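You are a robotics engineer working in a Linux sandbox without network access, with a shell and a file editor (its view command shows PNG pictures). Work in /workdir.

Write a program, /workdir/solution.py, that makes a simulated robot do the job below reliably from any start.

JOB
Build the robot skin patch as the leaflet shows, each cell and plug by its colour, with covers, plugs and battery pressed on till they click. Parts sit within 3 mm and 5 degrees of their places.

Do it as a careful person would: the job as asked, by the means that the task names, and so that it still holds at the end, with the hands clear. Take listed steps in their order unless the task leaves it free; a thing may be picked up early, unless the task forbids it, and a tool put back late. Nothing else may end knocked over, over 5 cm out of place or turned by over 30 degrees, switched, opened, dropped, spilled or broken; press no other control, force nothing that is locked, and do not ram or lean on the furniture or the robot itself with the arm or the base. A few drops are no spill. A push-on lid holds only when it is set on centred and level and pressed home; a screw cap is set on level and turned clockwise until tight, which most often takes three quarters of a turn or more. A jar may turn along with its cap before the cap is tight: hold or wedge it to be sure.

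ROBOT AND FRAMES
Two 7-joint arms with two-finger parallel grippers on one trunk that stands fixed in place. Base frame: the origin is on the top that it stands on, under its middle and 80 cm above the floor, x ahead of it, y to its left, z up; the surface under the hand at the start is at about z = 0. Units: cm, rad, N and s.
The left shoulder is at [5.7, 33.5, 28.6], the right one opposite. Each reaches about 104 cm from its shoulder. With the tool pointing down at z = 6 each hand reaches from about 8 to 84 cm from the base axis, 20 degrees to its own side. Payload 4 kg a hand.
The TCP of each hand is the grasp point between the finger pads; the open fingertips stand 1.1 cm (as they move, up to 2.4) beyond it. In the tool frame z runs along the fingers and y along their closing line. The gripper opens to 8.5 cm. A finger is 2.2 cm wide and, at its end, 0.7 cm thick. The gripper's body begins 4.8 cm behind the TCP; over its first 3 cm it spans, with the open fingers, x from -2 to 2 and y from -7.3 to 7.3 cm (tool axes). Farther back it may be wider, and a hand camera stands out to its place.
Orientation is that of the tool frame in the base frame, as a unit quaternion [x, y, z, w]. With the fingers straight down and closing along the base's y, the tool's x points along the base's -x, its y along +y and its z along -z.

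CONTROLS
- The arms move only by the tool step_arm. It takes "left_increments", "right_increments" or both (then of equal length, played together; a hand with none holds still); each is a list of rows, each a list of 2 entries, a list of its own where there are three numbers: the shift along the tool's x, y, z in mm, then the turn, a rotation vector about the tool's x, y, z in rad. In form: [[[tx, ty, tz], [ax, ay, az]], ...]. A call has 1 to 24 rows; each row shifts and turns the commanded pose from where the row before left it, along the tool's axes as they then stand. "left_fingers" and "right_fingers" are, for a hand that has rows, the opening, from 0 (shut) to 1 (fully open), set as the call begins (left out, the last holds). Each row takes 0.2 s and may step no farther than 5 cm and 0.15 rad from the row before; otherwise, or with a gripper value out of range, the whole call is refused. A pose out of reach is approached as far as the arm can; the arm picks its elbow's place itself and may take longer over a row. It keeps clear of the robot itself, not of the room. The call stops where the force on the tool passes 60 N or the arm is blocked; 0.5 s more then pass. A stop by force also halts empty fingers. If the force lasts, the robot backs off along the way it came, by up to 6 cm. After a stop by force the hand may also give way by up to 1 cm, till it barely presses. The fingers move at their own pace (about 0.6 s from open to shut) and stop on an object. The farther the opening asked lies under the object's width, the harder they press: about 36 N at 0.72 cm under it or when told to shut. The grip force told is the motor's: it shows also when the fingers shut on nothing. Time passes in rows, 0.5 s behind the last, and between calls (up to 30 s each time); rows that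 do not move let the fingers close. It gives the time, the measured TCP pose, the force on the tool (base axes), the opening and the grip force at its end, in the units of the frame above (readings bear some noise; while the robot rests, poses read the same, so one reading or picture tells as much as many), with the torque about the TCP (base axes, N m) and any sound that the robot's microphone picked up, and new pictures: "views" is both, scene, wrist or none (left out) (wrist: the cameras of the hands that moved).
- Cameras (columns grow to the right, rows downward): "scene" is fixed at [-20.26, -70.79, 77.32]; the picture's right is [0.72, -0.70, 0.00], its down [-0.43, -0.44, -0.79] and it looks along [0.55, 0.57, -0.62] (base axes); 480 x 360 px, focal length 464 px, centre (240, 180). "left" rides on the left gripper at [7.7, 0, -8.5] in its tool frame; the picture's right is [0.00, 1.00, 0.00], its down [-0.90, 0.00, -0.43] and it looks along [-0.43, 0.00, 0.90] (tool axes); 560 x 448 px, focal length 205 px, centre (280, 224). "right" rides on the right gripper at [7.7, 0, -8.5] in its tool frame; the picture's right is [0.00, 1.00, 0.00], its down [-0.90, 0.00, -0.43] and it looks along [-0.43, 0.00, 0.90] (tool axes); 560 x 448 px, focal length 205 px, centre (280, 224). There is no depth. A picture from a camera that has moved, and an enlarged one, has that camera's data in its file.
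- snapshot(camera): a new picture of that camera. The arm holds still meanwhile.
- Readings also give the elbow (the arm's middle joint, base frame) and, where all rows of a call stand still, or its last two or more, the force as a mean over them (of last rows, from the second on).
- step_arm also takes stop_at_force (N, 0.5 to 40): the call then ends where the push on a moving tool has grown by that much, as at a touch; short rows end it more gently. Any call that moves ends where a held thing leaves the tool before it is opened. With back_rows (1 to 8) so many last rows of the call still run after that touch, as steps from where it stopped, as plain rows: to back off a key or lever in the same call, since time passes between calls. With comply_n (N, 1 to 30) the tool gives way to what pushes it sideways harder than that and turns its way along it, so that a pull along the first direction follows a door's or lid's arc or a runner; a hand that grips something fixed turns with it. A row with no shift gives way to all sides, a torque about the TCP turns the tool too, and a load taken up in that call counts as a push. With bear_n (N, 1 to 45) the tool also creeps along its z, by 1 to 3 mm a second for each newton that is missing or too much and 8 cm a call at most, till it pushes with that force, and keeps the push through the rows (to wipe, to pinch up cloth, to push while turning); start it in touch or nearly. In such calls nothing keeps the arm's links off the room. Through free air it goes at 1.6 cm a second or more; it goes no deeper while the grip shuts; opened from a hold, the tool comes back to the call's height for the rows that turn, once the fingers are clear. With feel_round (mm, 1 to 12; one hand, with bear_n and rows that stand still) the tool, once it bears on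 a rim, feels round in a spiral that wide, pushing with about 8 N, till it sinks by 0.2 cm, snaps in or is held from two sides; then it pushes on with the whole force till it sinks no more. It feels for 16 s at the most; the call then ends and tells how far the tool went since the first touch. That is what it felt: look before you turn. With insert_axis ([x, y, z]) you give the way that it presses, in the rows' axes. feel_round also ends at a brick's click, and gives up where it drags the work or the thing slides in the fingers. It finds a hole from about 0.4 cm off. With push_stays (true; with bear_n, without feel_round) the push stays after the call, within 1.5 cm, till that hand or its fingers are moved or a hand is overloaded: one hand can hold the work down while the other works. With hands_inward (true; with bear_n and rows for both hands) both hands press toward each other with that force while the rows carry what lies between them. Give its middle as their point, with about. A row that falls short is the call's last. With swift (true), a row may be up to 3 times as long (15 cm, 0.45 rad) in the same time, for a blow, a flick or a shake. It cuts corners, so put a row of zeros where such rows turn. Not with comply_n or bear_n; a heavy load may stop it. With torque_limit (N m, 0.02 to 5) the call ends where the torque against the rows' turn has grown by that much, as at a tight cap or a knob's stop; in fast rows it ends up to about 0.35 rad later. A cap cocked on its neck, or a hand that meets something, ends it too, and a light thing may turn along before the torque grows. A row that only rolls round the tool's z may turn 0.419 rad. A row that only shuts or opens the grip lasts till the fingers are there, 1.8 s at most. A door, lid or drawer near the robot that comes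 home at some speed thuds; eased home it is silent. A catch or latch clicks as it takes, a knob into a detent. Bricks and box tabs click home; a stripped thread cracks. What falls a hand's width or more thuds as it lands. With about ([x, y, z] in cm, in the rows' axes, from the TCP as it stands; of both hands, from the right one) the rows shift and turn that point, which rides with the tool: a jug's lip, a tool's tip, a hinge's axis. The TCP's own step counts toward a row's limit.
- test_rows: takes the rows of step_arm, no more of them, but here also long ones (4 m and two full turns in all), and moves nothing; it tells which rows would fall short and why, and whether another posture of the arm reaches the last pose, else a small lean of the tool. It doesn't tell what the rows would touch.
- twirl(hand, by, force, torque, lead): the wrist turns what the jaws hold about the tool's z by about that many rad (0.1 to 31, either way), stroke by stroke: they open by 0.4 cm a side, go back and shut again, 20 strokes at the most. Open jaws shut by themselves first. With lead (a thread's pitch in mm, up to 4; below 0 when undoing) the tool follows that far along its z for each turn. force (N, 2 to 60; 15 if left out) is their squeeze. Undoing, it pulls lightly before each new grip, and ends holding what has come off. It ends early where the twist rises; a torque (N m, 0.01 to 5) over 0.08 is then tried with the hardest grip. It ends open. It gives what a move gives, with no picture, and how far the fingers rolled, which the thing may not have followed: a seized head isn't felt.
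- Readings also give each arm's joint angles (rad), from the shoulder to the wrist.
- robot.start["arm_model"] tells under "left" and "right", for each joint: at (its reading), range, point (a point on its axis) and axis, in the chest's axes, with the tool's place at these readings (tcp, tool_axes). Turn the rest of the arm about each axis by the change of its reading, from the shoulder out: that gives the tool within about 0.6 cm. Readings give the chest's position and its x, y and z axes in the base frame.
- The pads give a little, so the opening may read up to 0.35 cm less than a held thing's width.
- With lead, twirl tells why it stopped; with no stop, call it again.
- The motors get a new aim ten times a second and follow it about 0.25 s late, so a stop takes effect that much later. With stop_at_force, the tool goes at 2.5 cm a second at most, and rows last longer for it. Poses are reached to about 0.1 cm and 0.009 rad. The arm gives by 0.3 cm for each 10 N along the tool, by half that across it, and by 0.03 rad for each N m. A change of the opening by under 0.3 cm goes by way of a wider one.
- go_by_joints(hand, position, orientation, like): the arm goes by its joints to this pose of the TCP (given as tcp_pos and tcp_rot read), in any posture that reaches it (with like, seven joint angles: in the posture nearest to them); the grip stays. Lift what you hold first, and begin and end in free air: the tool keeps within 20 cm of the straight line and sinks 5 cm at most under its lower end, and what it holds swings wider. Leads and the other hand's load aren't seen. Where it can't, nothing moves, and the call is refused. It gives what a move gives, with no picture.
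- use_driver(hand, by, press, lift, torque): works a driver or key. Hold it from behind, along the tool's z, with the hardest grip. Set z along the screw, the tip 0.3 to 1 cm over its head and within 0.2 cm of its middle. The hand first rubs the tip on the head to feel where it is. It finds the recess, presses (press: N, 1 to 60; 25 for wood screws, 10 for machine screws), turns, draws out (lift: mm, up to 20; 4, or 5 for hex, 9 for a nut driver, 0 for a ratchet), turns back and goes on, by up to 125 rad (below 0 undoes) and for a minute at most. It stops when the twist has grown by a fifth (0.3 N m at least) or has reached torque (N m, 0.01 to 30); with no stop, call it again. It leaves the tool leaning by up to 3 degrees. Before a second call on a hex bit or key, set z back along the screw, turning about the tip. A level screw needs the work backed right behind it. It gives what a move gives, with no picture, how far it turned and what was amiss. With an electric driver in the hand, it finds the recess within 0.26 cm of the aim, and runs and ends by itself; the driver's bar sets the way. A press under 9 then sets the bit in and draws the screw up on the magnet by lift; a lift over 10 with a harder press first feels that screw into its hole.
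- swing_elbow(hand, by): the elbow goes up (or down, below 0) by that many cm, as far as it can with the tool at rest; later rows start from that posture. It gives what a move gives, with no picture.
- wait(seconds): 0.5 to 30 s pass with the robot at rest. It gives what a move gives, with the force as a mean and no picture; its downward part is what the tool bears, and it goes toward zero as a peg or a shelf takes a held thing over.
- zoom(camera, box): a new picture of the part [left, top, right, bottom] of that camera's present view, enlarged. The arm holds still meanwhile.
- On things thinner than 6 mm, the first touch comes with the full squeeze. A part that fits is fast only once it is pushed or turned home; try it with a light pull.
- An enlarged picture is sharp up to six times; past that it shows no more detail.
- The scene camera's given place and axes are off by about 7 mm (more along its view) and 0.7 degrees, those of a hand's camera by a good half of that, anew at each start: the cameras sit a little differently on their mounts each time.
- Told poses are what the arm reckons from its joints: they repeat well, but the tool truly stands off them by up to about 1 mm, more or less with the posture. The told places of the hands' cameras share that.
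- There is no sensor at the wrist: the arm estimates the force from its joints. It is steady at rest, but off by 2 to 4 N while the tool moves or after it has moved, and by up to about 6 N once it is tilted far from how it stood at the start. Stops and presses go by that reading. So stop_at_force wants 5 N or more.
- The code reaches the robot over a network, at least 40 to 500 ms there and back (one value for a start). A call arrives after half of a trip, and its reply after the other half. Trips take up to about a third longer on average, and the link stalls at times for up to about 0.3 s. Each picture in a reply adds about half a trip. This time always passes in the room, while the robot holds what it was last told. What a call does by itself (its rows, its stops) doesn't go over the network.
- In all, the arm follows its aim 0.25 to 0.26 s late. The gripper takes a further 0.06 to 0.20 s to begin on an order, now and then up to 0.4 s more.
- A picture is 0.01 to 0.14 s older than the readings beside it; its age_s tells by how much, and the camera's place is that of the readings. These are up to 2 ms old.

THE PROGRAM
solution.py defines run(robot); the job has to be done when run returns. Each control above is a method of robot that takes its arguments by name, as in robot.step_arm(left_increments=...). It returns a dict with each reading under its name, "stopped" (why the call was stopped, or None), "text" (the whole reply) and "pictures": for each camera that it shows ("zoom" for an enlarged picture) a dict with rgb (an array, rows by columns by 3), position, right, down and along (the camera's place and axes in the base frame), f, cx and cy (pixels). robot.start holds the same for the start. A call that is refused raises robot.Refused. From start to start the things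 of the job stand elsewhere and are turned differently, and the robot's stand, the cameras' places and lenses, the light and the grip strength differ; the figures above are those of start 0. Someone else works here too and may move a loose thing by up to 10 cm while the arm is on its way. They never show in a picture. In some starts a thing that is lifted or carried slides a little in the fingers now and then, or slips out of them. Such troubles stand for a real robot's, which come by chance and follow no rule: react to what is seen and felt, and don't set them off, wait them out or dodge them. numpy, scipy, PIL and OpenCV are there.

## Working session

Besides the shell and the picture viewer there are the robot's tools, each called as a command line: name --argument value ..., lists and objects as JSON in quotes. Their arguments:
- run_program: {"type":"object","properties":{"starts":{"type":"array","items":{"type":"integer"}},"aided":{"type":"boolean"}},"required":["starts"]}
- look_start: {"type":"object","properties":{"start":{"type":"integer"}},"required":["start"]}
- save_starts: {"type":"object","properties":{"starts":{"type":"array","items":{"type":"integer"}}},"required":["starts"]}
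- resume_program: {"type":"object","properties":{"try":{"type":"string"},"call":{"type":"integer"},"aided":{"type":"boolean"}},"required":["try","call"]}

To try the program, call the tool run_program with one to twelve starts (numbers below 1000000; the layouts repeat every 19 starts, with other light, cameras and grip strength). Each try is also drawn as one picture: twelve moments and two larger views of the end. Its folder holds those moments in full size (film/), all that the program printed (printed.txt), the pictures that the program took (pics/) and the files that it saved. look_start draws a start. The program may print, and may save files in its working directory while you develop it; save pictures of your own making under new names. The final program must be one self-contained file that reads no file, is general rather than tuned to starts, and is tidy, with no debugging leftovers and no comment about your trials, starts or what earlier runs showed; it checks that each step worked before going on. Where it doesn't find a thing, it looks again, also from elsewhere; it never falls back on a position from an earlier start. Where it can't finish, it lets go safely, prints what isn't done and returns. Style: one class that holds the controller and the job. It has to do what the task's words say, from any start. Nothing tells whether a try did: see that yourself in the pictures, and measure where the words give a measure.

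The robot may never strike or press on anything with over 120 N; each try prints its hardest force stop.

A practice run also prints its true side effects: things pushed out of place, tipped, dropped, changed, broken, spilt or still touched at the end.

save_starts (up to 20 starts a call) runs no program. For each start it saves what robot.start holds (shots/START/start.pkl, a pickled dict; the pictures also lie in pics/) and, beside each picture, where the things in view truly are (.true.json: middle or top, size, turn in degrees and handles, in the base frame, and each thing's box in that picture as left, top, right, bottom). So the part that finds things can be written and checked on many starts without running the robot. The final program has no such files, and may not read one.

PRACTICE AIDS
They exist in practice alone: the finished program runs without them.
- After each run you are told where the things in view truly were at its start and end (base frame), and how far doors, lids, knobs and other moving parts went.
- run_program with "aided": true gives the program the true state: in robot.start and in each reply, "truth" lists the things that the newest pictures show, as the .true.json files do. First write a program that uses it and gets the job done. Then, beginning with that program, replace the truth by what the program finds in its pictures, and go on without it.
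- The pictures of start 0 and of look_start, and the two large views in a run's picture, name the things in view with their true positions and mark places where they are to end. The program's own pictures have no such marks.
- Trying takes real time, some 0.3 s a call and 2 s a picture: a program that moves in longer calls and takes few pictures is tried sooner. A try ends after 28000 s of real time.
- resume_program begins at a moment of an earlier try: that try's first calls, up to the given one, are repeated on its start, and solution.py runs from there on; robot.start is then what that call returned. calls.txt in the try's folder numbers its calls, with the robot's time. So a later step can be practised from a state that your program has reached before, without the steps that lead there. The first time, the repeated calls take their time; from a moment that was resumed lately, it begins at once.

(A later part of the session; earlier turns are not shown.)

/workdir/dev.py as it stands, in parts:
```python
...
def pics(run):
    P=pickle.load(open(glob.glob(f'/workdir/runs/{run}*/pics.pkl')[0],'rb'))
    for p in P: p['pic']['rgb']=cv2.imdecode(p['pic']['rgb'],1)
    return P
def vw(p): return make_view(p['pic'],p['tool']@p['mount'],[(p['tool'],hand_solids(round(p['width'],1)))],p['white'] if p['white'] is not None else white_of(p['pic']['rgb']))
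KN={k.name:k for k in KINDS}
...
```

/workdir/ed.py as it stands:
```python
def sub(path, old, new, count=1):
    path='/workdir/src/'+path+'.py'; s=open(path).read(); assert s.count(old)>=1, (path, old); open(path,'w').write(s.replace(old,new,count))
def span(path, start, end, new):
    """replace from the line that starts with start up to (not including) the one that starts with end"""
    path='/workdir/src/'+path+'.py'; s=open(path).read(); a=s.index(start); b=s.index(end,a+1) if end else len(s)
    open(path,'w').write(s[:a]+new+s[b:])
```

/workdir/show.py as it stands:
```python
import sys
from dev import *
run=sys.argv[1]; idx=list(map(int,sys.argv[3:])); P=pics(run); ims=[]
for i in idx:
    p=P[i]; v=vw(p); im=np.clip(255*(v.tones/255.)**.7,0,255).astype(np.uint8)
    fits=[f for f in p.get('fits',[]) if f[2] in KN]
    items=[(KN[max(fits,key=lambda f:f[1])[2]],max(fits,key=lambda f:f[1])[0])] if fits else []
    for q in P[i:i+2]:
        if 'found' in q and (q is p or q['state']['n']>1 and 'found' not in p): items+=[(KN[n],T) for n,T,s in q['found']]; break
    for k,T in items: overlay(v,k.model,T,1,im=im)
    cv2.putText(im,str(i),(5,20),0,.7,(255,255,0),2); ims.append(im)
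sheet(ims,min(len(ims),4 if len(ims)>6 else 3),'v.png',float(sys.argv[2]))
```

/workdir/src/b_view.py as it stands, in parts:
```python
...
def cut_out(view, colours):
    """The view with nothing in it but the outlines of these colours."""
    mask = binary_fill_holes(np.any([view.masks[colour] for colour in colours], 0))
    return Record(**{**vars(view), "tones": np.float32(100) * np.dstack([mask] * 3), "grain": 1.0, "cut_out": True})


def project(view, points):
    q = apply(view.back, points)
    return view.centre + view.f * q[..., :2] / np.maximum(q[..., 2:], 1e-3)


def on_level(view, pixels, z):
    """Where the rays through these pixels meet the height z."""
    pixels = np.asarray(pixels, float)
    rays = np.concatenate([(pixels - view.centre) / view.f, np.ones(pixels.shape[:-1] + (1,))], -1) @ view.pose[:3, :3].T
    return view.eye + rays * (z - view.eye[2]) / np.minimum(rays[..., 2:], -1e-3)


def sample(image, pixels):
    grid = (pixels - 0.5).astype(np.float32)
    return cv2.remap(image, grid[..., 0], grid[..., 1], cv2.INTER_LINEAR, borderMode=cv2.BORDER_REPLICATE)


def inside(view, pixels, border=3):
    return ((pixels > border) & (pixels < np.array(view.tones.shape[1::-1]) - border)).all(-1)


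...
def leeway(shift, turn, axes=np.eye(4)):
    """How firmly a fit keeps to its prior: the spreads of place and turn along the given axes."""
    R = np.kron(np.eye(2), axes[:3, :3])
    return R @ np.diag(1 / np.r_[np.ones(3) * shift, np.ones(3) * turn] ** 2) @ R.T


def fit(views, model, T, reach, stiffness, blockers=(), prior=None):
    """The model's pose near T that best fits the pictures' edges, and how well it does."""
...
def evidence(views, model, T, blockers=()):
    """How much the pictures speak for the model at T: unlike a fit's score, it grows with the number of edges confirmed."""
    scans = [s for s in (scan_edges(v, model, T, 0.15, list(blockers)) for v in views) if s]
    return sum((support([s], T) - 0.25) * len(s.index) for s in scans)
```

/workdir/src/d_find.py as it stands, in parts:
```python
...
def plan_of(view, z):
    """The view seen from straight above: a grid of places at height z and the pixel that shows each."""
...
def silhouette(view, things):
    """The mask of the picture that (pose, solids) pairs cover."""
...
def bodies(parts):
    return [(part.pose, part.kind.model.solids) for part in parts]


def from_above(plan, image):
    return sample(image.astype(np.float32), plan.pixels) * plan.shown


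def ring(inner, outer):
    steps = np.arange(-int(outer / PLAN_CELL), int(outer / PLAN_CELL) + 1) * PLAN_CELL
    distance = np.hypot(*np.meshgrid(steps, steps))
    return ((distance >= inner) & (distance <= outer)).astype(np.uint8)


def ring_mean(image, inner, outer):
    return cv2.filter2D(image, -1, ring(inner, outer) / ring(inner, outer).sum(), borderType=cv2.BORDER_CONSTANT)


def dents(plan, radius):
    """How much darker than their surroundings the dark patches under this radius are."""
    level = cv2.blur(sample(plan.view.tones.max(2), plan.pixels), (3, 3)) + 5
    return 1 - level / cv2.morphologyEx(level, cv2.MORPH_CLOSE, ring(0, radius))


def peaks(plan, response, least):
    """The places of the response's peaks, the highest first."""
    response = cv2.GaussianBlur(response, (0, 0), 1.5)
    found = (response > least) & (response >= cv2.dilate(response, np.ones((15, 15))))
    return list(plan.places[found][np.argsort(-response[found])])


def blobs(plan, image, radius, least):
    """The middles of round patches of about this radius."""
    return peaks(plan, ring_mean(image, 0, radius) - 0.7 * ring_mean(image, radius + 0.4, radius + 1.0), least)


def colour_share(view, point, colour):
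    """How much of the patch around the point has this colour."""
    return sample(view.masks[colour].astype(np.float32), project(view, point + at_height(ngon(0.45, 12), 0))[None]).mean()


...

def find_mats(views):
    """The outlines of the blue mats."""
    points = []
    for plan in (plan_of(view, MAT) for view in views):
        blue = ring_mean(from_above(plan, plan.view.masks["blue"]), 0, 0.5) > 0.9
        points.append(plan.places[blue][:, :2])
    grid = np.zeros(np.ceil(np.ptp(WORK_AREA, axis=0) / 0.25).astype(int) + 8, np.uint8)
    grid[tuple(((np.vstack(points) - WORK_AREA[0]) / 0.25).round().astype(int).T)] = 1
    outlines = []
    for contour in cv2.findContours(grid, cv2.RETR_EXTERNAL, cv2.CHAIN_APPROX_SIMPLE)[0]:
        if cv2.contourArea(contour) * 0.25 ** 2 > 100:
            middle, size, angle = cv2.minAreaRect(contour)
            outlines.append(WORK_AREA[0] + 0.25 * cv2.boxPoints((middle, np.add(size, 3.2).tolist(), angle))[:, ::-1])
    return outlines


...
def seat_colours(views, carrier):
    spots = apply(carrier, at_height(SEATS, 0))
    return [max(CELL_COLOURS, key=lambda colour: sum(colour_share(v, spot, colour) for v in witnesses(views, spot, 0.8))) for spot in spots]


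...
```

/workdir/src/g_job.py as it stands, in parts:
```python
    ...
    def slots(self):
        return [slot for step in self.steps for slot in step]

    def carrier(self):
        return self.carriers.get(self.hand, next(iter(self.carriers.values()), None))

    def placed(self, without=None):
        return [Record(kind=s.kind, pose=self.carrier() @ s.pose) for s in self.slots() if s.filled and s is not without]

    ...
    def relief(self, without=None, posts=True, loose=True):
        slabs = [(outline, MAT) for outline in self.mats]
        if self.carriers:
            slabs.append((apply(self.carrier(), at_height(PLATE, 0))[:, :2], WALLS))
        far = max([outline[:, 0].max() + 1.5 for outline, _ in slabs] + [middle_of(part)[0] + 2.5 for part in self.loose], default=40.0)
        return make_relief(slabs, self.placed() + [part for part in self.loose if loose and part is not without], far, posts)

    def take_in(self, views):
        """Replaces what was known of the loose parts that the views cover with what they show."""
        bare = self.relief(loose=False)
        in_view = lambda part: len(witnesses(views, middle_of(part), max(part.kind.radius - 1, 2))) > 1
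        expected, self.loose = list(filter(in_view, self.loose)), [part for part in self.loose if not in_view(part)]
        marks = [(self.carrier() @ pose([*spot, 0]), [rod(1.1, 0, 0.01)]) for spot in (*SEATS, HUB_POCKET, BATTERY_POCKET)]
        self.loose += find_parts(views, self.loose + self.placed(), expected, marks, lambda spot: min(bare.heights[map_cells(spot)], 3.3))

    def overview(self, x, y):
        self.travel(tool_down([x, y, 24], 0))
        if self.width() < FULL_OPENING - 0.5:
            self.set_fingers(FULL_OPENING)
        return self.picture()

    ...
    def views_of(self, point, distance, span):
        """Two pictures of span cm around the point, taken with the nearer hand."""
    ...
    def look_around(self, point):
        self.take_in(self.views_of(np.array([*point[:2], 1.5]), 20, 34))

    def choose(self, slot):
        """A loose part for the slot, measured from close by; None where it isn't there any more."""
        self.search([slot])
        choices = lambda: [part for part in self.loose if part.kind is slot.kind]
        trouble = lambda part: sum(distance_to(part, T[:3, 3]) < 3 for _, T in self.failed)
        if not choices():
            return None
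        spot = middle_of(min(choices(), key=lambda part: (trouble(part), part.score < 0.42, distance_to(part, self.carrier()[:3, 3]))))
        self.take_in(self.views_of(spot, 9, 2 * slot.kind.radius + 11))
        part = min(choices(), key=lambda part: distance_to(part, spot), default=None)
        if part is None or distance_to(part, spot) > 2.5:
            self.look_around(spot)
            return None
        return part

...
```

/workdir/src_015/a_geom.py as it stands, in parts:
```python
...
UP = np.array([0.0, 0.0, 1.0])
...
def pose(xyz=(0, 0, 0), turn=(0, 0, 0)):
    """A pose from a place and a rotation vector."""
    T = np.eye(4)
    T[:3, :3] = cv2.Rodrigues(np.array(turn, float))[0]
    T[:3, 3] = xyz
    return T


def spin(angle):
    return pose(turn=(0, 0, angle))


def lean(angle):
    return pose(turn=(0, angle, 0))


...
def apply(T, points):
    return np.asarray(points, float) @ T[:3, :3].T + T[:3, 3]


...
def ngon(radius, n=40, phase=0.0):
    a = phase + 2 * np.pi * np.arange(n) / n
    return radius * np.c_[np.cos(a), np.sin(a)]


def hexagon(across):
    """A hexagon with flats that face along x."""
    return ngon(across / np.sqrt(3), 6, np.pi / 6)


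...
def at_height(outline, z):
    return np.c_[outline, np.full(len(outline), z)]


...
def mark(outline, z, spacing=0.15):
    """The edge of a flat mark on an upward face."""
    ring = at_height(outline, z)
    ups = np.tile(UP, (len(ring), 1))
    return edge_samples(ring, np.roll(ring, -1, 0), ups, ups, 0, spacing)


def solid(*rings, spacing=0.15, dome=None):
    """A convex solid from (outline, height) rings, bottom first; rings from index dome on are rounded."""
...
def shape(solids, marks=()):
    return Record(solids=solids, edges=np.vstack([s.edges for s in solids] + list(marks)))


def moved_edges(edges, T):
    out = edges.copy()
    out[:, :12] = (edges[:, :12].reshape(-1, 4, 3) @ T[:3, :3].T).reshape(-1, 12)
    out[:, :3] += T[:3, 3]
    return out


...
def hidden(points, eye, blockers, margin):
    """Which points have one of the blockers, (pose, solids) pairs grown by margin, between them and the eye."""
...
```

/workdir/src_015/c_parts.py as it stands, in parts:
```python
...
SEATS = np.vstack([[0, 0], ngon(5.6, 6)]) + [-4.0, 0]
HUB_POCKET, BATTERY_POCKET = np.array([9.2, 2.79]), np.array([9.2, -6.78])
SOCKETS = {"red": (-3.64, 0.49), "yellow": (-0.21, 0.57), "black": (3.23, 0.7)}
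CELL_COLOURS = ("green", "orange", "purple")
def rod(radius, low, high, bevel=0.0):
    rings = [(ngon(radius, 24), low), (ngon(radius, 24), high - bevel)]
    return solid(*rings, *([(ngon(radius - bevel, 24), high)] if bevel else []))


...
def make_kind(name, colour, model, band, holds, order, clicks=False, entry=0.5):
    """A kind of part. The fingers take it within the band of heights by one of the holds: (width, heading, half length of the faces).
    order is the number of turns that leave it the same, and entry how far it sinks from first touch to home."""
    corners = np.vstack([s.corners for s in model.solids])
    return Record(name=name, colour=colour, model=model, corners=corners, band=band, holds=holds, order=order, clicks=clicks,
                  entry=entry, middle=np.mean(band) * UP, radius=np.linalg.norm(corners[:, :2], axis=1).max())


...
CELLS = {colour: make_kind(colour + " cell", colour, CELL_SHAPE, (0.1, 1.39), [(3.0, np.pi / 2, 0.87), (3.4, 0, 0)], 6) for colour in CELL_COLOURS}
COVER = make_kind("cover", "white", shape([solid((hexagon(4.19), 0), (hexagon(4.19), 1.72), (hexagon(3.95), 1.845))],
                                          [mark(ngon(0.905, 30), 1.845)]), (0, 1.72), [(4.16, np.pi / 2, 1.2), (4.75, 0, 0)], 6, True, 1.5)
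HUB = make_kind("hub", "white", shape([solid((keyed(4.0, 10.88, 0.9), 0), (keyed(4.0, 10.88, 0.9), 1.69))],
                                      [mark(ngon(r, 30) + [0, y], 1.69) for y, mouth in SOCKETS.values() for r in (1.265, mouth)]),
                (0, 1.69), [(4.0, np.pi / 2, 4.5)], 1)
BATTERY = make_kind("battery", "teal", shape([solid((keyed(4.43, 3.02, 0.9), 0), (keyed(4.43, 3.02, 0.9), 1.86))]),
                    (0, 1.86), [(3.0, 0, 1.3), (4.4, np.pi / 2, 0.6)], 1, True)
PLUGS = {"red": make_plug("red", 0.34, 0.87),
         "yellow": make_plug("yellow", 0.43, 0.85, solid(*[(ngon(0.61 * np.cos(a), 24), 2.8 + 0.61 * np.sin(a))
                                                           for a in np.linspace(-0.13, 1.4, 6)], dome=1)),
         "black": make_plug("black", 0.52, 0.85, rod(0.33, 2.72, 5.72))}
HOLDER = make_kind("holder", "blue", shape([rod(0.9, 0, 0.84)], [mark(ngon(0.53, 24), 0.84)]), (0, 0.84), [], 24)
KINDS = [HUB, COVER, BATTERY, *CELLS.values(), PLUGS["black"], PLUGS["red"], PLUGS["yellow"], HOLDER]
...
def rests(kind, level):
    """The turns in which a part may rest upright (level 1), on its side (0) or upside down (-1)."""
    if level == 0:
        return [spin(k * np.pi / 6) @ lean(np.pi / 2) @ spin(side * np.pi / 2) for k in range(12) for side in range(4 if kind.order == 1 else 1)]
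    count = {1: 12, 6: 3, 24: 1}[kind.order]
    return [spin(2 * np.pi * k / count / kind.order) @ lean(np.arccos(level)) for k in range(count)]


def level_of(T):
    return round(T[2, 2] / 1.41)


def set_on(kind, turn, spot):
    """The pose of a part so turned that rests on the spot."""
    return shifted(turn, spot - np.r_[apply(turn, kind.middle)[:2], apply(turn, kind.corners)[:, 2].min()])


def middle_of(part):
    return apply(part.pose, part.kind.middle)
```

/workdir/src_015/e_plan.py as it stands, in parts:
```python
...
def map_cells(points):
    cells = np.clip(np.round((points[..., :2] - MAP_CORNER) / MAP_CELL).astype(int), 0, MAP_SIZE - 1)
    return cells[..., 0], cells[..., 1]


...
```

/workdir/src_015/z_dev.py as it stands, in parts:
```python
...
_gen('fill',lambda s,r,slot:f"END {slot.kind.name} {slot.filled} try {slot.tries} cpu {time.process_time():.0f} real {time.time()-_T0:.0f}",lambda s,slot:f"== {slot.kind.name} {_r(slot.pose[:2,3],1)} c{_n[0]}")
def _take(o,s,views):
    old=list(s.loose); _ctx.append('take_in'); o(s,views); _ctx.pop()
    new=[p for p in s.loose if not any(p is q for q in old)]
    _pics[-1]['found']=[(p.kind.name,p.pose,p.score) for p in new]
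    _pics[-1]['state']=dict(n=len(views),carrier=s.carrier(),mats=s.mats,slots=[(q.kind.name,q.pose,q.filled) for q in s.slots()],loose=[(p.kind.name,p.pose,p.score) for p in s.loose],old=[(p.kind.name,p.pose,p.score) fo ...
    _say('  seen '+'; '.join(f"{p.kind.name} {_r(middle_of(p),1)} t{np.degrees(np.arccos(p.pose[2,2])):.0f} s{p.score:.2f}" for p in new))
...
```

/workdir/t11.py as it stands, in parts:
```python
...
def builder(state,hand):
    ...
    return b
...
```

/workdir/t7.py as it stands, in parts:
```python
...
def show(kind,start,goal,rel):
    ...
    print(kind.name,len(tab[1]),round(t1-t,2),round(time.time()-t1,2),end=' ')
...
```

```bash
cd /workdir && python - <<'E'
from ed import *
# kinds: body solid, cover underside
sub('c_parts','''    corners = np.vstack([s.corners for s in model.solids])
    return Record(name=name, colour=colour, model=model, corners=corners, band=band, holds=holds, order=order, clicks=clicks,
                  entry=entry, middle=np.mean(band) * UP, radius=np.linalg.norm(corners[:, :2], axis=1).max())''','''    corners, middle = np.vstack([s.corners for s in model.solids]), np.mean(band) * UP
    return Record(name=name, colour=colour, model=model, corners=corners, band=band, holds=holds, order=order, clicks=clicks,
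                  entry=entry, middle=middle, radius=np.linalg.norm(corners[:, :2], axis=1).max(),
                  body=min(model.solids, key=lambda s: np.linalg.norm(s.middle - middle)))''')
sub('c_parts','''COVER = make_kind("cover", "white", shape([solid((hexagon(4.19), 0), (hexagon(4.19), 1.72), (hexagon(3.95), 1.845))],
                                          [mark(ngon(0.905, 30), 1.845)]), (0, 1.72), [(4.16, np.pi / 2, 1.2), (4.75, 0, 0)], 6, True, 1.5)''',
'''COVER_SHAPE = shape([solid((hexagon(4.19), 0), (hexagon(4.19), 1.72), (hexagon(3.95), 1.845))],
                    [mark(ngon(0.905, 30), 1.845), moved_edges(mark(hexagon(3.75), 0), lean(np.pi))])
COVER = make_kind("cover", "white", COVER_SHAPE, (0, 1.72), [(4.16, np.pi / 2, 1.2), (4.75, 0, 0)], 6, True, 1.5)''')
span('d_find','def colour_share(','def find_mats(','''def colour_share(view, points, *colours):
    """For each of the points, how far the picture has one of these colours there."""
    return sum(sample(view.masks[colour].astype(np.float32), project(view, points)[None])[0] for colour in colours)


def patches_of(part):
    """What a known part puts into a picture that may be taken for a part: (colour, pose, solids)."""
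    patches = [(part.kind.colour, part.pose, part.kind.model.solids)]
    if part.kind is COVER:
        patches += [(colour, part.pose, [rod(1.0, 1.8, 1.85)]) for colour in ("hole", "black")]
    if part.kind is HUB:
        patches += [(colour, part.pose @ pose([0, y, 0]), [rod(1.4, 1.6, 1.7)]) for own, (y, _) in SOCKETS.items() for colour in (own, "hole")]
    return patches


def hunches(kind, plan, patches):
    """The spots in the picture that may be such a part, apart from the known patches; for the hub, its poses."""
    view = plan.view
    free = lambda colour: from_above(plan, ~silhouette(view, view.hand + [patch[1:] for patch in patches if patch[0] == colour]))
    fresh = lambda colour: from_above(plan, view.masks[colour]) * free(colour)
    if kind is HUB:
        pairs = product(blobs(plan, fresh("red"), 1.25, 0.4), blobs(plan, fresh("yellow"), 1.25, 0.4))
        return [yellow for red, yellow in pairs if abs(np.linalg.norm(yellow - red) - 3.43) < 0.7]
    if kind is COVER:
        paleness = ring_mean(from_above(plan, view.paleness), 0, 0.3)
        rim = cv2.erode(paleness, ring(1.3, 1.5))
        holes = peaks(plan, (1 - ring_mean(paleness, 0, 0.4) / (rim + 0.01)) * (rim > 0.3) * free("hole"), 0.1)
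        ground = cv2.medianBlur(np.uint8(100 * paleness.clip(0, 2)), 75) / 100
        return holes[:9] + blobs(plan, fresh("white") * (np.abs(paleness - ground) > 0.1), 1.5, 0.45)[:4]
    if kind is HOLDER:
        blue = np.maximum(fresh("blue"), fresh("black")) * free("white")
        return peaks(plan, ring_mean(dents(plan, 0.5) * blue, 0, 1.0) * (ring_mean(blue, 0, 1.5) > 0.7), 0.07)[:9]
    if kind.colour == "black":
        return blobs(plan, fresh("black") * (dents(plan, 1.5) > 0.3), 0.9, 0.3)[:9]
    return blobs(plan, fresh(kind.colour), *((0.9, 0.4) if kind in PLUGS.values() else (1.6, 0.45)))[:9]


def witnesses(views, point, radius, concealed=2):
    """The views, nearest first, that show all within the radius of the point; the hand may conceal so many sixths of the rim."""
    rim = point + at_height(ngon(radius, 6), 0)
    clear = [v for v in views if inside(v, project(v, rim)).all() and hidden(rim, v.eye, v.hand, 0).sum() <= concealed]
    return sorted(clear, key=lambda v: np.linalg.norm(v.eye - point))


def likeness(views, T, body, others, *colours):
    """The share of the near side of a solid at T that the pictures show in these colours."""
    points, shares = apply(T, body.middle + 0.75 * (body.corners - body.middle)), []
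    for view in views:
        distances = np.linalg.norm(points - view.eye, axis=1)
        near = points[(distances <= np.median(distances)) & ~hidden(points, view.eye, view.hand, 0)]
        shares += list(colour_share(view, near, *colours) * ~hidden(near, view.eye, others, 0))
    return np.mean(shares or [0])


def best_fit(kind, views, poses, others):
    """The part at the best of these poses, once each is fitted: first to the outline of its colour, then to all edges."""
    loosely = leeway([1, 1, 0.03], 0.005) if kind is HOLDER else leeway([1, 1, 0.5], 0.2)
    stages = [views[:2]] if kind.colour in ("white", "black", "blue") else []
    if kind.colour not in ("white", "blue"):
        stages.append([cut_out(view, [kind.colour] + ["yellow"] * (kind in PLUGS.values())) for view in views[:2]])
    rough = [T for stage in stages
             for T, _ in sorted((fit(stage, kind.model, T, 1.0, loosely, others) for T in poses), key=lambda f: -f[1])[:3]]
    fits = [fit(views, kind.model, T, 0.35, loosely, others) for T in rough]
    parts = [Record(kind=kind, pose=T, score=score, evidence=evidence(views, kind.model, T, others)) for T, score in fits]
    return max(parts, key=lambda part: part.evidence if plausible(views, part, others) else -np.inf)


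def plausible(views, part, others):
    """Whether the part's colours are where its pose has them; a plug that doesn't stand shows its brass pin."""
    kind = part.kind
    pin_shown = kind not in PLUGS.values() or level_of(part.pose) == 1 or likeness(views, part.pose, kind.model.solids[0], others, "yellow", "orange") > 0.15
    return pin_shown and -0.5 < middle_of(part)[2] < 7 and likeness(views, part.pose, kind.body, others, kind.colour) > 0.35


def recognise(kind, views, spot, guesses, others):
    """The part of this kind that the views show on the spot, or None. It is tried upright, then fallen over, then leaning."""
    resting = lambda level: [set_on(kind, turn, spot) for turn in rests(kind, level)]
    leaning = lambda: [pose(middle_of(best), turn) @ pose(-middle_of(best)) @ best.pose for turn in at_height(ngon(0.45, 6), 0)]
    worth = lambda part: part.evidence if plausible(views, part, others) else -np.inf
    best = best_fit(kind, views, guesses + resting(1), others)
    for poses in () if kind in (HUB, HOLDER) else (lambda: resting(0), lambda: resting(-1), leaning):
        if best.score < 0.55 or worth(best) < 0:
            other = best_fit(kind, views, poses(), others)
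            best = other if worth(other) > worth(best) + 0.15 * abs(best.evidence) else best
    if kind in PLUGS.values():
        best.pose = best.pose @ spin(np.arctan2(best.pose[2, 1], best.pose[2, 0]))
    return best if best.score > (0.25 if kind is HOLDER else 0.34) and plausible(views, best, others) else None


def distance_to(part, point):
    return np.linalg.norm((middle_of(part) - point)[:2])


def find_parts(views, known, expected, marks, ground):
    """The parts that two or more of the views show, besides the known ones and the flat marks; expected parts are tried first."""
    plans = [plan_of(view, 2.2) for view in views]
    found, tried = [], []

    def consider(kind, point, guesses):
        taken = lambda point: any(part.kind is kind and np.linalg.norm(middle_of(part) - point) < 1.4 for part in known + found)
        seen_by = witnesses(views, point, 1.5)[:3]
        if len(seen_by) > 1 and not taken(point) and not any(other is kind and np.linalg.norm(point - p) < 0.7 for other, p in tried):
            tried.append((kind, point))
            part = recognise(kind, seen_by, np.r_[point[:2], ground(point)], guesses, bodies(known + found))
            if part and not taken(middle_of(part)):
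                found.append(part)

    for part in sorted(expected, key=lambda part: part.kind is HOLDER):
        consider(part.kind, middle_of(part), [part.pose])
    for kind in KINDS:
        for plan in plans:
            for point in hunches(kind, plan, marks + [patch for part in known + found for patch in patches_of(part)]):
                if any(view is plan.view for view in witnesses(views, point, 2.0)[:2]):
                    consider(kind, point, [])
    return found


''')
sub('d_find','''    spots = apply(carrier, at_height(SEATS, 0))
    return [max(CELL_COLOURS, key=lambda colour: sum(colour_share(v, spot, colour) for v in witnesses(views, spot, 0.8))) for spot in spots]''',
'''    share = lambda spot, colour: sum(colour_share(v, spot + at_height(ngon(0.45, 12), 0), colour).sum() for v in witnesses(views, spot, 0.8))
    return [max(CELL_COLOURS, key=lambda colour: share(spot, colour)) for spot in apply(carrier, at_height(SEATS, 0))]''')
span('g_job','    def take_in(','    def overview(','''    def take_in(self, views, focus=None):
        """Replaces what was known of the loose parts that are at the focus or in clear view with what the views show."""
        bare = self.relief(loose=False)
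        in_view = lambda part: ((focus is not None and distance_to(part, focus) < 2)
                                or len(witnesses(views, middle_of(part), part.kind.radius + 0.7, 0)) > 1)
        expected, self.loose = list(filter(in_view, self.loose)), [part for part in self.loose if not in_view(part)]
        discs = list(product(CELL_COLOURS, SEATS)) + list(product(("yellow", "orange"), (HUB_POCKET, BATTERY_POCKET)))
        marks = [(colour, self.carrier() @ pose([*spot, 0]), [rod(1.1, 0, 0.01)]) for colour, spot in discs]
        self.loose += find_parts(views, self.loose + self.placed(), expected, marks, lambda spot: min(bare.heights[map_cells(spot)], 3.3))

''')
sub('g_job','''        self.take_in(self.views_of(np.array([*point[:2], 1.5]), 20, 34))''','''        self.take_in(self.views_of(np.array([*point[:2], 1.5]), 20, 34), point)''')
sub('g_job','''self.take_in(self.views_of(spot, 9, 2 * slot.kind.radius + 11))''','''self.take_in(self.views_of(spot, 9, 2 * slot.kind.radius + 11), spot)''')
sub('z_dev','''def _take(o,s,views):
    old=list(s.loose); _ctx.append('take_in'); o(s,views); _ctx.pop()''','''def _take(o,s,views,focus=None):
    old=list(s.loose); _ctx.append('take_in'); o(s,views,focus); _ctx.pop()''')
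sub('z_dev',"dict(n=len(views),","dict(n=len(views),focus=focus,")
E
cat t11.py | head -20
```

```text
import sys,time
from dev import *
exec(srcs('f_ctrl','g_job'))
def builder(state,hand):
    b=SkinPatchBuilder.__new__(SkinPatchBuilder); b.hand=hand; b.carriers={hand:state['carrier']}; b.mats=state['mats']; b.failed=[]; b.grip_tables={}
    b.steps=[[Record(kind=KN[n],pose=T,filled=f) for n,T,f in state['slots']]]; b.loose=[Record(kind=KN[n],pose=T,score=s) for n,T,s in state['loose']]
    return b
if __name__=='__main__':
    P=pickle.load(open('runs/014_start9/pics.pkl','rb')); S=[p['state'] for p in P if 'state' in p]
    b=builder(S[5],'left'); rng=np.random.default_rng(int(sys.argv[1]))
    for name in sys.argv[2:]:
        k=KN[name]; slot=[s for s in b.slots() if s.kind is k][-1]; goal=b.carrier()@slot.pose
        for level in (1,0,-1):
            spot=free_spots(k,b.relief(),rng.uniform([18,-45],[40,45]))[0]; R=rests(k,level)
            part=Record(kind=k,pose=set_on(k,spin(rng.uniform(0,7))@R[rng.integers(len(R))],spot),score=.5); out=[]
            for i in range(5):
                t=time.time(); m=b.next_move(part,goal)
                if not m: out.append(f'NONE({time.time()-t:.0f}s)'); break
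                out.append(f"{m.hand[0]} c{m.cost:.1f} w{m.width} tilts {np.degrees(np.arccos(-m.pick[2,2])):.0f}/{np.degrees(np.arccos(-m.place[2,2])):.0f} >{level_of(m.goal)} ({time.time()-t:.0f}s)")
                if m.goal is goal: break
```

```bash
cd /workdir && cat > rp.py <<'E'
"""replay logged take_ins with the present code: python rp.py RUN[:i,j,..] ... ; prints differences to the logged result"""
from t11 import *
from multiprocessing import Pool
def desc(n,T,s): return f"{n} {np.round(apply(T,KN[n].middle),1)} t{np.degrees(np.arccos(np.clip(T[2,2],-1,1))):.0f} s{s:.2f}"
def replay(P,i):
    st=P[i]['state']; b=builder({**st,'loose':[x for x in st['old'] if not(x[0]=='black plug' and x[2]<.45 and 'focus' not in st)]},P[i]['hand']); old=list(b.loose)
    views=[vw(p) for p in P[i-st['n']+1:i+1]]; focus=st.get('focus')
    if 'focus' not in st and st['n']==2: focus=on_level(views[0],np.array(views[0].tones.shape[1::-1])/2,1.5)
    b.take_in(views,focus)
    return b,[p for p in b.loose if not any(p is q for q in old)],views
def one(a):
    run,idx=a; P=pics(run); out=[]; tt=[]
    S=[i for i,p in enumerate(P) if 'state' in p]
    for i in (S[::idx] if isinstance(idx,int) else idx):
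        t=time.process_time(); b,new,_=replay(P,i); tt.append(time.process_time()-t); st=P[i]['state']
        now=[(p.kind.name,p.pose,p.score) for p in b.loose]
        same=lambda a,c:a[0]==c[0] and np.linalg.norm(apply(a[1],KN[a[0]].middle)-apply(c[1],KN[a[0]].middle))<.6 and level_of(a[1])==level_of(c[1])
        plus=[desc(*a) for a in now if not any(same(a,c) for c in st['loose'])]; minus=[desc(*a) for a in st['loose'] if not any(same(a,c) for c in now) and not(a[0]=='black plug' and a[2]<.45)]
        if ALL: out.append(f"{run} {i} {tt[-1]:.0f}s "+'; '.join(desc(p.kind.name,p.pose,p.score) for p in new))
        elif plus or minus: out.append(f"{run} {i} n{st['n']} +{plus} -{minus}")
    return '\n'.join(out+[f"{run} n={len(tt)} cpu {sum(tt):.0f} max {max(tt):.0f}"])
ALL='-a' in sys.argv
if __name__=='__main__':
    jobs=[]
    for a in sys.argv[1:]:
        if a=='-a': continue
        r,_,x=a.partition(':'); jobs.append((r,1 if not x else int(x[1:]) if x[0]=='/' else list(map(int,x.split(',')))))
    with Pool(2) as p:
        for o in p.imap(one,jobs): print(o,flush=True)
E
OMP_NUM_THREADS=1 timeout 570 python rp.py 015_start25 015_start30
```

```text
multiprocessing.pool.RemoteTraceback: 
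"""
Traceback (most recent call last):
  File "/workdir/rp.py", line 15, in one
    t=time.process_time(); b,new,_=replay(P,i); tt.append(time.process_time()-t); st=P[i]['state']
                                   ~~~~~~^^^^^
  File "/workdir/rp.py", line 9, in replay
    b.take_in(views,focus)
    ~~~~~~~~~^^^^^^^^^^^^^
  File "<string>", line 177, in take_in
  File "<string>", line 591, in find_parts
  File "<string>", line 581, in consider
  File "<string>", line 557, in recognise
  File "<string>", line 542, in best_fit
  File "<string>", line 542, in <lambda>
  File "<string>", line 549, in plausible
  File "<string>", line 528, in likeness
  File "<string>", line 480, in colour_share
  File "<string>", line 480, in <genexpr>
  File "<string>", line 226, in sample
cv2.error: OpenCV(4.12.0) /io/opencv/modules/imgproc/src/imgwarp.cpp:1703: error: (-215:Assertion failed) !_map1.empty() in function 'remap'

"""

The above exception was the direct cause of the following exception:

Traceback (most recent call last):
  File "/workdir/rp.py", line 29, in <module>
    for o in p.imap(one,jobs): print(o,flush=True)
             ~~~~~~^^^^^^^^^^
cv2.error: OpenCV(4.12.0) /io/opencv/modules/imgproc/src/imgwarp.cpp:1703: error: (-215:Assertion failed) !_map1.empty() in function 'remap'
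```

```bash
cd /workdir && python - <<'E'
from ed import *
span('d_find','def likeness(','def distance_to(','''def likeness(views, T, body, others, *colours):
    """The share of the near side of a solid at T that the pictures show in these colours."""
    points, shares = apply(T, body.middle + 0.75 * (body.corners - body.middle)), []
    for view in views:
        distances = np.linalg.norm(points - view.eye, axis=1)
        near = (distances <= np.median(distances)) & ~hidden(points, view.eye, view.hand, 0)
        shares += list((colour_share(view, points, *colours) * ~hidden(points, view.eye, others, 0))[near])
    return np.mean(shares or [0])


def plausible(kind, views, T, others):
    """Whether the part's colours are where this pose has them; a plug that doesn't stand shows its brass pin."""
    if kind in PLUGS.values() and level_of(T) < 1 and likeness(views, T, kind.model.solids[0], others, "yellow", "orange") < 0.15:
        return False
    return -0.5 < apply(T, kind.middle)[2] < 7 and likeness(views, T, kind.body, others, kind.colour) > 0.35


def best_fit(kind, views, poses, others):
    """The part at the best of these poses, once each is fitted: first to the outline of its colour, then to all edges."""
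    loosely = leeway([1, 1, 0.03], 0.005) if kind is HOLDER else leeway([1, 1, 0.5], 0.2)
    stages = [views[:2]] if kind.colour in ("white", "black", "blue") else []
    if kind.colour not in ("white", "blue"):
        stages.append([cut_out(view, [kind.colour] + ["yellow"] * (kind in PLUGS.values())) for view in views[:2]])
    rough = [T for stage in stages
             for T, _ in sorted((fit(stage, kind.model, T, 1.0, loosely, others) for T in poses), key=lambda f: -f[1])[:3]]
    parts = [Record(kind=kind, pose=T, score=score * plausible(kind, views, T, others), evidence=evidence(views, kind.model, T, others))
             for T, score in (fit(views, kind.model, T, 0.35, loosely, others) for T in rough)]
    return max(parts, key=lambda part: (part.score > 0, part.evidence))


def recognise(kind, views, spot, guesses, others):
    """The part of this kind that the views show on the spot, or None. It is tried upright, then fallen over, then leaning."""
    resting = lambda level: [set_on(kind, turn, spot) for turn in rests(kind, level)]
    leaning = lambda: [pose(middle_of(best), turn) @ pose(-middle_of(best)) @ best.pose for turn in at_height(ngon(0.45, 6), 0)]
    best = best_fit(kind, views, guesses + resting(1), others)
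    for poses in () if kind in (HUB, HOLDER) else (lambda: resting(0), lambda: resting(-1), leaning):
        if best.score < 0.55:
            other = best_fit(kind, views, poses(), others)
            if other.score > 0 and (best.score == 0 or other.evidence > best.evidence + 0.15 * abs(best.evidence)):
                best = other
    if kind in PLUGS.values():
        best.pose = best.pose @ spin(np.arctan2(best.pose[2, 1], best.pose[2, 0]))
    return best if best.score > (0.25 if kind is HOLDER else 0.34) else None


''')
E
OMP_NUM_THREADS=1 timeout 570 python rp.py 015_start25 015_start30
```

```text
015_start25 40 n2 +['holder [24.1 38.3  1. ] t0 s0.35'] -[]
015_start25 47 n2 +['red plug [26.  31.6  2.4] t0 s0.62'] -[]
015_start25 76 n2 +['cover [ 31.4 -13.4   2.4] t97 s0.36'] -[]
015_start25 100 n2 +['cover [ 45.3 -40.4   2.6] t90 s0.39'] -[]
015_start25 121 n2 +[] -['holder [25.1 38.3  1. ] t0 s0.26', 'holder [24.6 31.4  1. ] t0 s0.29']
015_start25 n=21 cpu 168 max 40
015_start30 8 n5 +[] -['black plug [18.9 13.6  2.4] t2 s0.66']
015_start30 17 n5 +['cover [14.  28.3  2. ] t88 s0.38'] -['yellow plug [14.  28.5  1.8] t1 s0.55']
015_start30 19 n2 +['cover [37.9 28.7  2.3] t75 s0.35'] -[]
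015_start30 54 n2 +['holder [19.  26.5  1. ] t0 s0.56', 'holder [18.8 33.4  1. ] t0 s0.36'] -[]
015_start30 70 n2 +['cover [ 21.3 -16.7   1.9] t99 s0.39'] -[]
015_start30 76 n2 +['cover [ 31.9 -18.4   2.7] t96 s0.34', 'cover [ 26.2 -18.4   2.6] t96 s0.43'] -[]
015_start30 88 n2 +[] -['black plug [ 20.2 -24.7   2.8] t10 s0.47']
015_start30 113 n2 +['cover [  9.3 -61.4   0.1] t167 s0.37'] -[]
015_start30 116 n2 +['black plug [ 16.2 -15.5   3.5] t34 s0.34'] -[]
015_start30 118 n2 +['cover [ 15.9 -17.2   3. ] t90 s0.37'] -[]
015_start30 139 n2 +[] -['holder [19.1 25.3  1. ] t0 s0.25']
015_start30 n=23 cpu 188 max 48
```

```bash
cd /workdir && cat > t17.py <<'E'
from t11 import *
from rp import desc
P=pics('015_start14'); F=P[-1]['final']; st=[p['state'] for p in P if 'state' in p][0]
for idx in ([55,56],[61,62],[68,69],[82,83],[87,88],[89,90],[91,92,93,94,95],[96,97,98,99,100]):
    b=builder({**st,'loose':[],'mats':F['mats']},P[idx[0]]['hand']); t=time.time(); views=[vw(P[i]) for i in idx]
    b.take_in(views)
    print(idx,P[idx[0]]['hand'],round(time.time()-t),'; '.join(desc(p.kind.name,p.pose,p.score)+f" e{p.evidence:.0f}" for p in b.loose if p.kind in(COVER,BATTERY)))
E
OMP_NUM_THREADS=1 python t17.py & python show.py 015_start30 0.6 69 70 75 76 117 118 13 14; wait
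```

```text
[55, 56] left 9 cover [34.6 31.3  2.8] t90 s0.65 e177
[61, 62] right 5 cover [ 25.9 -44.    2.6] t90 s0.66 e177
[68, 69] left 25 cover [39.4 36.8  2.7] t91 s0.37 e79; cover [34.5 31.7  3.4] t90 s0.58 e178
[82, 83] left 20 cover [36.8 33.6  2. ] t2 s0.53 e151; battery [19.1 40.1  2.6] t90 s0.65 e141
[87, 88] left 20 cover [ 23.3 -10.6   3.2] t7 s0.54 e160
[89, 90] left 12 cover [ 23.2 -10.5   3.2] t8 s0.58 e176
[91, 92, 93, 94, 95] right 24 cover [22.9 -9.5  2.6] t173 s0.48 e175; cover [ 23.8 -22.9   0.9] t107 s0.35 e69; cover [ 38.3 -35.    1.5] t2 s0.55 e149; cover [ 38.3 -28.    1.5] t1 s0.55 e252; cover [ 38.3 -42.    1.5] t0 s0.57 e286; cover [ 26.  -44.    2.6] t91 s0.63 e299
[96, 97, 98, 99, 100] left 44 cover [24.  -9.5  3.3] t9 s0.59 e202; cover [34.  31.1  3.2] t90 s0.52 e222
```

View /workdir/v.png

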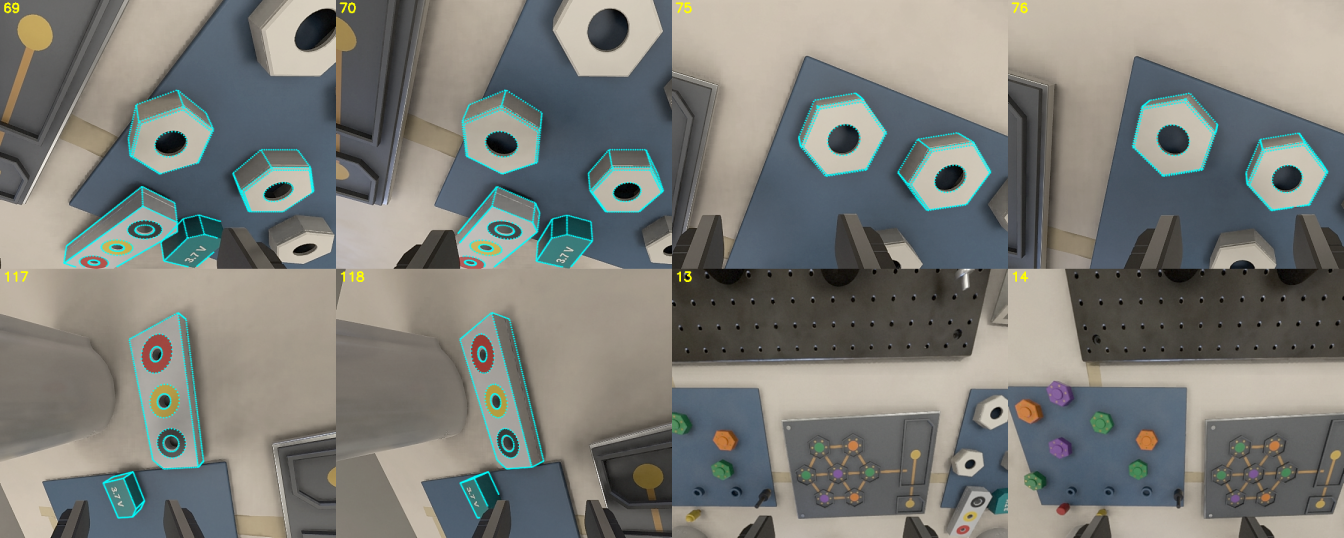

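```bash
cd /workdir && python - <<'E'
from ed import *
span('d_find','def plausible(','def find_mats(','''def plausible(kind, views, T, score, others):
    """Whether a fit is good enough, and the part's colours are where it has them; a plug that doesn't stand shows its brass pin."""
    fallen = level_of(T) < 1
    if score < (0.25 if kind is HOLDER else 0.47 if fallen and kind.colour == "white" else 0.34) or not -0.5 < apply(T, kind.middle)[2] < 7:
        return False
    if fallen and kind in PLUGS.values() and likeness(views, T, kind.model.solids[0], others, "yellow", "orange") < 0.15:
        return False
    return likeness(views, T, kind.body, others, kind.colour) > 0.35


def best_fit(kind, views, poses, others):
    """The part at the best of these poses, once each is fitted: first to the outline of its colour, then to all edges."""
    loosely = leeway([1, 1, 0.03], 0.005) if kind is HOLDER else leeway([1, 1, 0.5], 0.2)
    stages = [views[:2]] if kind.colour in ("white", "black", "blue") else []
    if kind.colour not in ("white", "blue"):
        stages.append([cut_out(view, [kind.colour] + ["yellow"] * (kind in PLUGS.values())) for view in views[:2]])
    rough = [T for stage in stages
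             for T, _ in sorted((fit(stage, kind.model, T, 1.0, loosely, others) for T in poses), key=lambda f: -f[1])[:3]]
    parts = [Record(kind=kind, pose=T, score=score, real=plausible(kind, views, T, score, others), evidence=evidence(views, kind.model, T, others))
             for T, score in (fit(views, kind.model, T, 0.35, loosely, others) for T in rough)]
    return max(parts, key=lambda part: (part.real, part.evidence))


def recognise(kind, views, spot, guesses, others, thorough):
    """The part of this kind that the views show on the spot, or None. If thorough, it may also have fallen over or lean on something."""
    resting = lambda level: [set_on(kind, turn, spot) for turn in rests(kind, level)]
    leaning = lambda: [pose(middle_of(best), turn) @ pose(-middle_of(best)) @ best.pose for turn in at_height(ngon(0.45, 6), 0)]
    best = best_fit(kind, views, guesses + resting(1), others)
    for poses in [lambda: resting(0)] * (thorough or kind in PLUGS.values()) + [lambda: resting(-1), leaning] * thorough:
        if not best.real or best.score < 0.55:
            other = best_fit(kind, views, poses(), others)
            if (other.real, other.evidence) > (best.real, 1.15 * best.evidence):
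                best = other
    if kind in PLUGS.values():
        best.pose = best.pose @ spin(np.arctan2(best.pose[2, 1], best.pose[2, 0]))
    return best if best.real else None


def distance_to(part, point):
    return np.linalg.norm((middle_of(part) - point)[:2])


def find_parts(views, known, expected, kit, marks, ground):
    """The parts that two or more of the views show, besides the known ones and the flat marks.
    Expected parts are tried first; kinds that are then short of the kit are searched for once more, thoroughly."""
    plans, found = [plan_of(view, 2.2) for view in views], []
    same_kind = lambda kind: [part for part in known + found if part.kind is kind]
    taken = lambda kind, point: any(np.linalg.norm(middle_of(part) - point) < 1.4 for part in same_kind(kind))

    def consider(kind, point, guesses, thorough):
        seen_by = witnesses(views, point, 1.5)[:3]
        if len(seen_by) > 1 and not taken(kind, point):
            part = recognise(kind, seen_by, np.r_[point[:2], ground(point)], guesses, bodies(known + found), thorough)
            if part and not taken(kind, middle_of(part)):
                found.append(part)

    for part in sorted(expected, key=lambda part: part.kind is HOLDER):
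        consider(part.kind, middle_of(part), [part.pose], part.kind is not HOLDER)
    for thorough, kind, plan in product((False, True), KINDS, plans):
        if not thorough or len(same_kind(kind)) < sum(other is kind for other in kit):
            for point in hunches(kind, plan, marks + [patch for part in known + found for patch in patches_of(part)]):
                if any(view is plan.view for view in witnesses(views, point, 2.0)[:2]):
                    consider(kind, point, [], thorough)
    return found


''')
sub('g_job','''        self.loose += find_parts(views, self.loose + self.placed(), expected, marks, lambda spot: min(bare.heights[map_cells(spot)], 3.3))''',
'''        ground = lambda spot: min(bare.heights[map_cells(spot)], 3.3)
        self.loose += find_parts(views, self.loose + self.placed(), expected, [slot.kind for slot in self.slots()], marks, ground)''')
E
OMP_NUM_THREADS=1 timeout 570 python rp.py 015_start25 015_start30 015_start20 015_start27
```

```text
015_start25 40 n2 +['holder [24.1 38.3  1. ] t0 s0.35'] -[]
015_start25 47 n2 +['red plug [26.  31.6  2.4] t0 s0.62'] -[]
015_start25 121 n2 +[] -['holder [25.1 38.3  1. ] t0 s0.26', 'holder [24.6 31.4  1. ] t0 s0.29']
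015_start25 n=21 cpu 132 max 42
015_start30 8 n5 +['black plug [25.5 -3.5  3.2] t115 s0.35'] -['black plug [18.9 13.6  2.4] t2 s0.66']
015_start30 54 n2 +['holder [19.  26.5  1. ] t0 s0.56', 'holder [18.8 33.4  1. ] t0 s0.36'] -[]
015_start30 88 n2 +[] -['black plug [ 20.2 -24.7   2.8] t10 s0.47']
015_start30 139 n2 +[] -['holder [19.1 25.3  1. ] t0 s0.25']
015_start30 n=23 cpu 132 max 37
015_start20 105 n2 +['hub [ 21.3 -22.8   1.6] t1 s0.63'] -[]
015_start20 n=26 cpu 190 max 48
015_start27 8 n5 +['red plug [ 22.6 -32.    1.7] t8 s0.35', 'yellow plug [ 18.8 -31.3   1.1] t17 s0.36', 'black plug [ 16.5 -30.8   2.1] t40 s0.42'] -['hub [ 19.6 -31.4   1.4] t6 s0.57']
015_start27 26 n2 +['holder [24.2 38.4  1. ] t0 s0.36'] -['holder [25.4 24.5  1. ] t0 s0.27', 'holder [24.9 37.9  1. ] t0 s0.26']
015_start27 47 n2 +['holder [24.9 37.9  1. ] t0 s0.26'] -[]
015_start27 n=25 cpu 127 max 51
```

```bash
cd /workdir && sed -n '/^def colour_share/,/^def find_mats/p' src/d_find.py
```

```text
def colour_share(view, points, *colours):
    """For each of the points, how far the picture has one of these colours there."""
    return sum(sample(view.masks[colour].astype(np.float32), project(view, points)[None])[0] for colour in colours)


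def patches_of(part):
    """What a known part puts into a picture that may be taken for a part: (colour, pose, solids)."""
    patches = [(part.kind.colour, part.pose, part.kind.model.solids)]
    if part.kind is COVER:
        patches += [(colour, part.pose, [rod(1.0, 1.8, 1.85)]) for colour in ("hole", "black")]
    if part.kind is HUB:
        patches += [(colour, part.pose @ pose([0, y, 0]), [rod(1.4, 1.6, 1.7)]) for own, (y, _) in SOCKETS.items() for colour in (own, "hole")]
    return patches


def hunches(kind, plan, patches):
    """The spots in the picture that may be such a part, apart from the known patches; for the hub, its poses."""
    view = plan.view
    free = lambda colour: from_above(plan, ~silhouette(view, view.hand + [patch[1:] for patch in patches if patch[0] == colour]))
    fresh = lambda colour: from_above(plan, view.masks[colour]) * free(colour)
    if kind is HUB:
        pairs = product(blobs(plan, fresh("red"), 1.25, 0.4), blobs(plan, fresh("yellow"), 1.25, 0.4))
        return [yellow for red, yellow in pairs if abs(np.linalg.norm(yellow - red) - 3.43) < 0.7]
    if kind is COVER:
        paleness = ring_mean(from_above(plan, view.paleness), 0, 0.3)
        rim = cv2.erode(paleness, ring(1.3, 1.5))
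        holes = peaks(plan, (1 - ring_mean(paleness, 0, 0.4) / (rim + 0.01)) * (rim > 0.3) * free("hole"), 0.1)
        ground = cv2.medianBlur(np.uint8(100 * paleness.clip(0, 2)), 75) / 100
        return holes[:9] + blobs(plan, fresh("white") * (np.abs(paleness - ground) > 0.1), 1.5, 0.45)[:4]
    if kind is HOLDER:
        blue = np.maximum(fresh("blue"), fresh("black")) * free("white")
        return peaks(plan, ring_mean(dents(plan, 0.5) * blue, 0, 1.0) * (ring_mean(blue, 0, 1.5) > 0.7), 0.07)[:9]
    if kind.colour == "black":
        return blobs(plan, fresh("black") * (dents(plan, 1.5) > 0.3), 0.9, 0.3)[:9]
    return blobs(plan, fresh(kind.colour), *((0.9, 0.4) if kind in PLUGS.values() else (1.6, 0.45)))[:9]


def witnesses(views, point, radius, concealed=2):
    """The views, nearest first, that show all within the radius of the point; the hand may conceal so many sixths of the rim."""
    rim = point + at_height(ngon(radius, 6), 0)
    clear = [v for v in views if inside(v, project(v, rim)).all() and hidden(rim, v.eye, v.hand, 0).sum() <= concealed]
    return sorted(clear, key=lambda v: np.linalg.norm(v.eye - point))


def likeness(views, T, body, others, *colours):
    """The share of the near side of a solid at T that the pictures show in these colours."""
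    points, shares = apply(T, body.middle + 0.75 * (body.corners - body.middle)), []
    for view in views:
        distances = np.linalg.norm(points - view.eye, axis=1)
        near = (distances <= np.median(distances)) & ~hidden(points, view.eye, view.hand, 0)
        shares += list((colour_share(view, points, *colours) * ~hidden(points, view.eye, others, 0))[near])
    return np.mean(shares or [0])


def plausible(kind, views, T, score, others):
    """Whether a fit is good enough, and the part's colours are where it has them; a plug that doesn't stand shows its brass pin."""
    fallen = level_of(T) < 1
    if score < (0.25 if kind is HOLDER else 0.47 if fallen and kind.colour == "white" else 0.34) or not -0.5 < apply(T, kind.middle)[2] < 7:
        return False
    if fallen and kind in PLUGS.values() and likeness(views, T, kind.model.solids[0], others, "yellow", "orange") < 0.15:
        return False
    return likeness(views, T, kind.body, others, kind.colour) > 0.35


def best_fit(kind, views, poses, others):
    """The part at the best of these poses, once each is fitted: first to the outline of its colour, then to all edges."""
    loosely = leeway([1, 1, 0.03], 0.005) if kind is HOLDER else leeway([1, 1, 0.5], 0.2)
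    stages = [views[:2]] if kind.colour in ("white", "black", "blue") else []
    if kind.colour not in ("white", "blue"):
        stages.append([cut_out(view, [kind.colour] + ["yellow"] * (kind in PLUGS.values())) for view in views[:2]])
    rough = [T for stage in stages
             for T, _ in sorted((fit(stage, kind.model, T, 1.0, loosely, others) for T in poses), key=lambda f: -f[1])[:3]]
    parts = [Record(kind=kind, pose=T, score=score, real=plausible(kind, views, T, score, others), evidence=evidence(views, kind.model, T, others))
             for T, score in (fit(views, kind.model, T, 0.35, loosely, others) for T in rough)]
    return max(parts, key=lambda part: (part.real, part.evidence))


def recognise(kind, views, spot, guesses, others, thorough):
    """The part of this kind that the views show on the spot, or None. If thorough, it may also have fallen over or lean on something."""
    resting = lambda level: [set_on(kind, turn, spot) for turn in rests(kind, level)]
    leaning = lambda: [pose(middle_of(best), turn) @ pose(-middle_of(best)) @ best.pose for turn in at_height(ngon(0.45, 6), 0)]
    best = best_fit(kind, views, guesses + resting(1), others)
    for poses in [lambda: resting(0)] * (thorough or kind in PLUGS.values()) + [lambda: resting(-1), leaning] * thorough:
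        if not best.real or best.score < 0.55:
            other = best_fit(kind, views, poses(), others)
            if (other.real, other.evidence) > (best.real, 1.15 * best.evidence):
                best = other
    if kind in PLUGS.values():
        best.pose = best.pose @ spin(np.arctan2(best.pose[2, 1], best.pose[2, 0]))
    return best if best.real else None


def distance_to(part, point):
    return np.linalg.norm((middle_of(part) - point)[:2])


def find_parts(views, known, expected, kit, marks, ground):
    """The parts that two or more of the views show, besides the known ones and the flat marks.
    Expected parts are tried first; kinds that are then short of the kit are searched for once more, thoroughly."""
    plans, found = [plan_of(view, 2.2) for view in views], []
    same_kind = lambda kind: [part for part in known + found if part.kind is kind]
    taken = lambda kind, point: any(np.linalg.norm(middle_of(part) - point) < 1.4 for part in same_kind(kind))

    def consider(kind, point, guesses, thorough):
        seen_by = witnesses(views, point, 1.5)[:3]
        if len(seen_by) > 1 and not taken(kind, point):
            part = recognise(kind, seen_by, np.r_[point[:2], ground(point)], guesses, bodies(known + found), thorough)
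            if part and not taken(kind, middle_of(part)):
                found.append(part)

    for part in sorted(expected, key=lambda part: part.kind is HOLDER):
        consider(part.kind, middle_of(part), [part.pose], part.kind is not HOLDER)
    for thorough, kind, plan in product((False, True), KINDS, plans):
        if not thorough or len(same_kind(kind)) < sum(other is kind for other in kit):
            for point in hunches(kind, plan, marks + [patch for part in known + found for patch in patches_of(part)]):
                if any(view is plan.view for view in witnesses(views, point, 2.0)[:2]):
                    consider(kind, point, [], thorough)
    return found


def find_mats(views):
```

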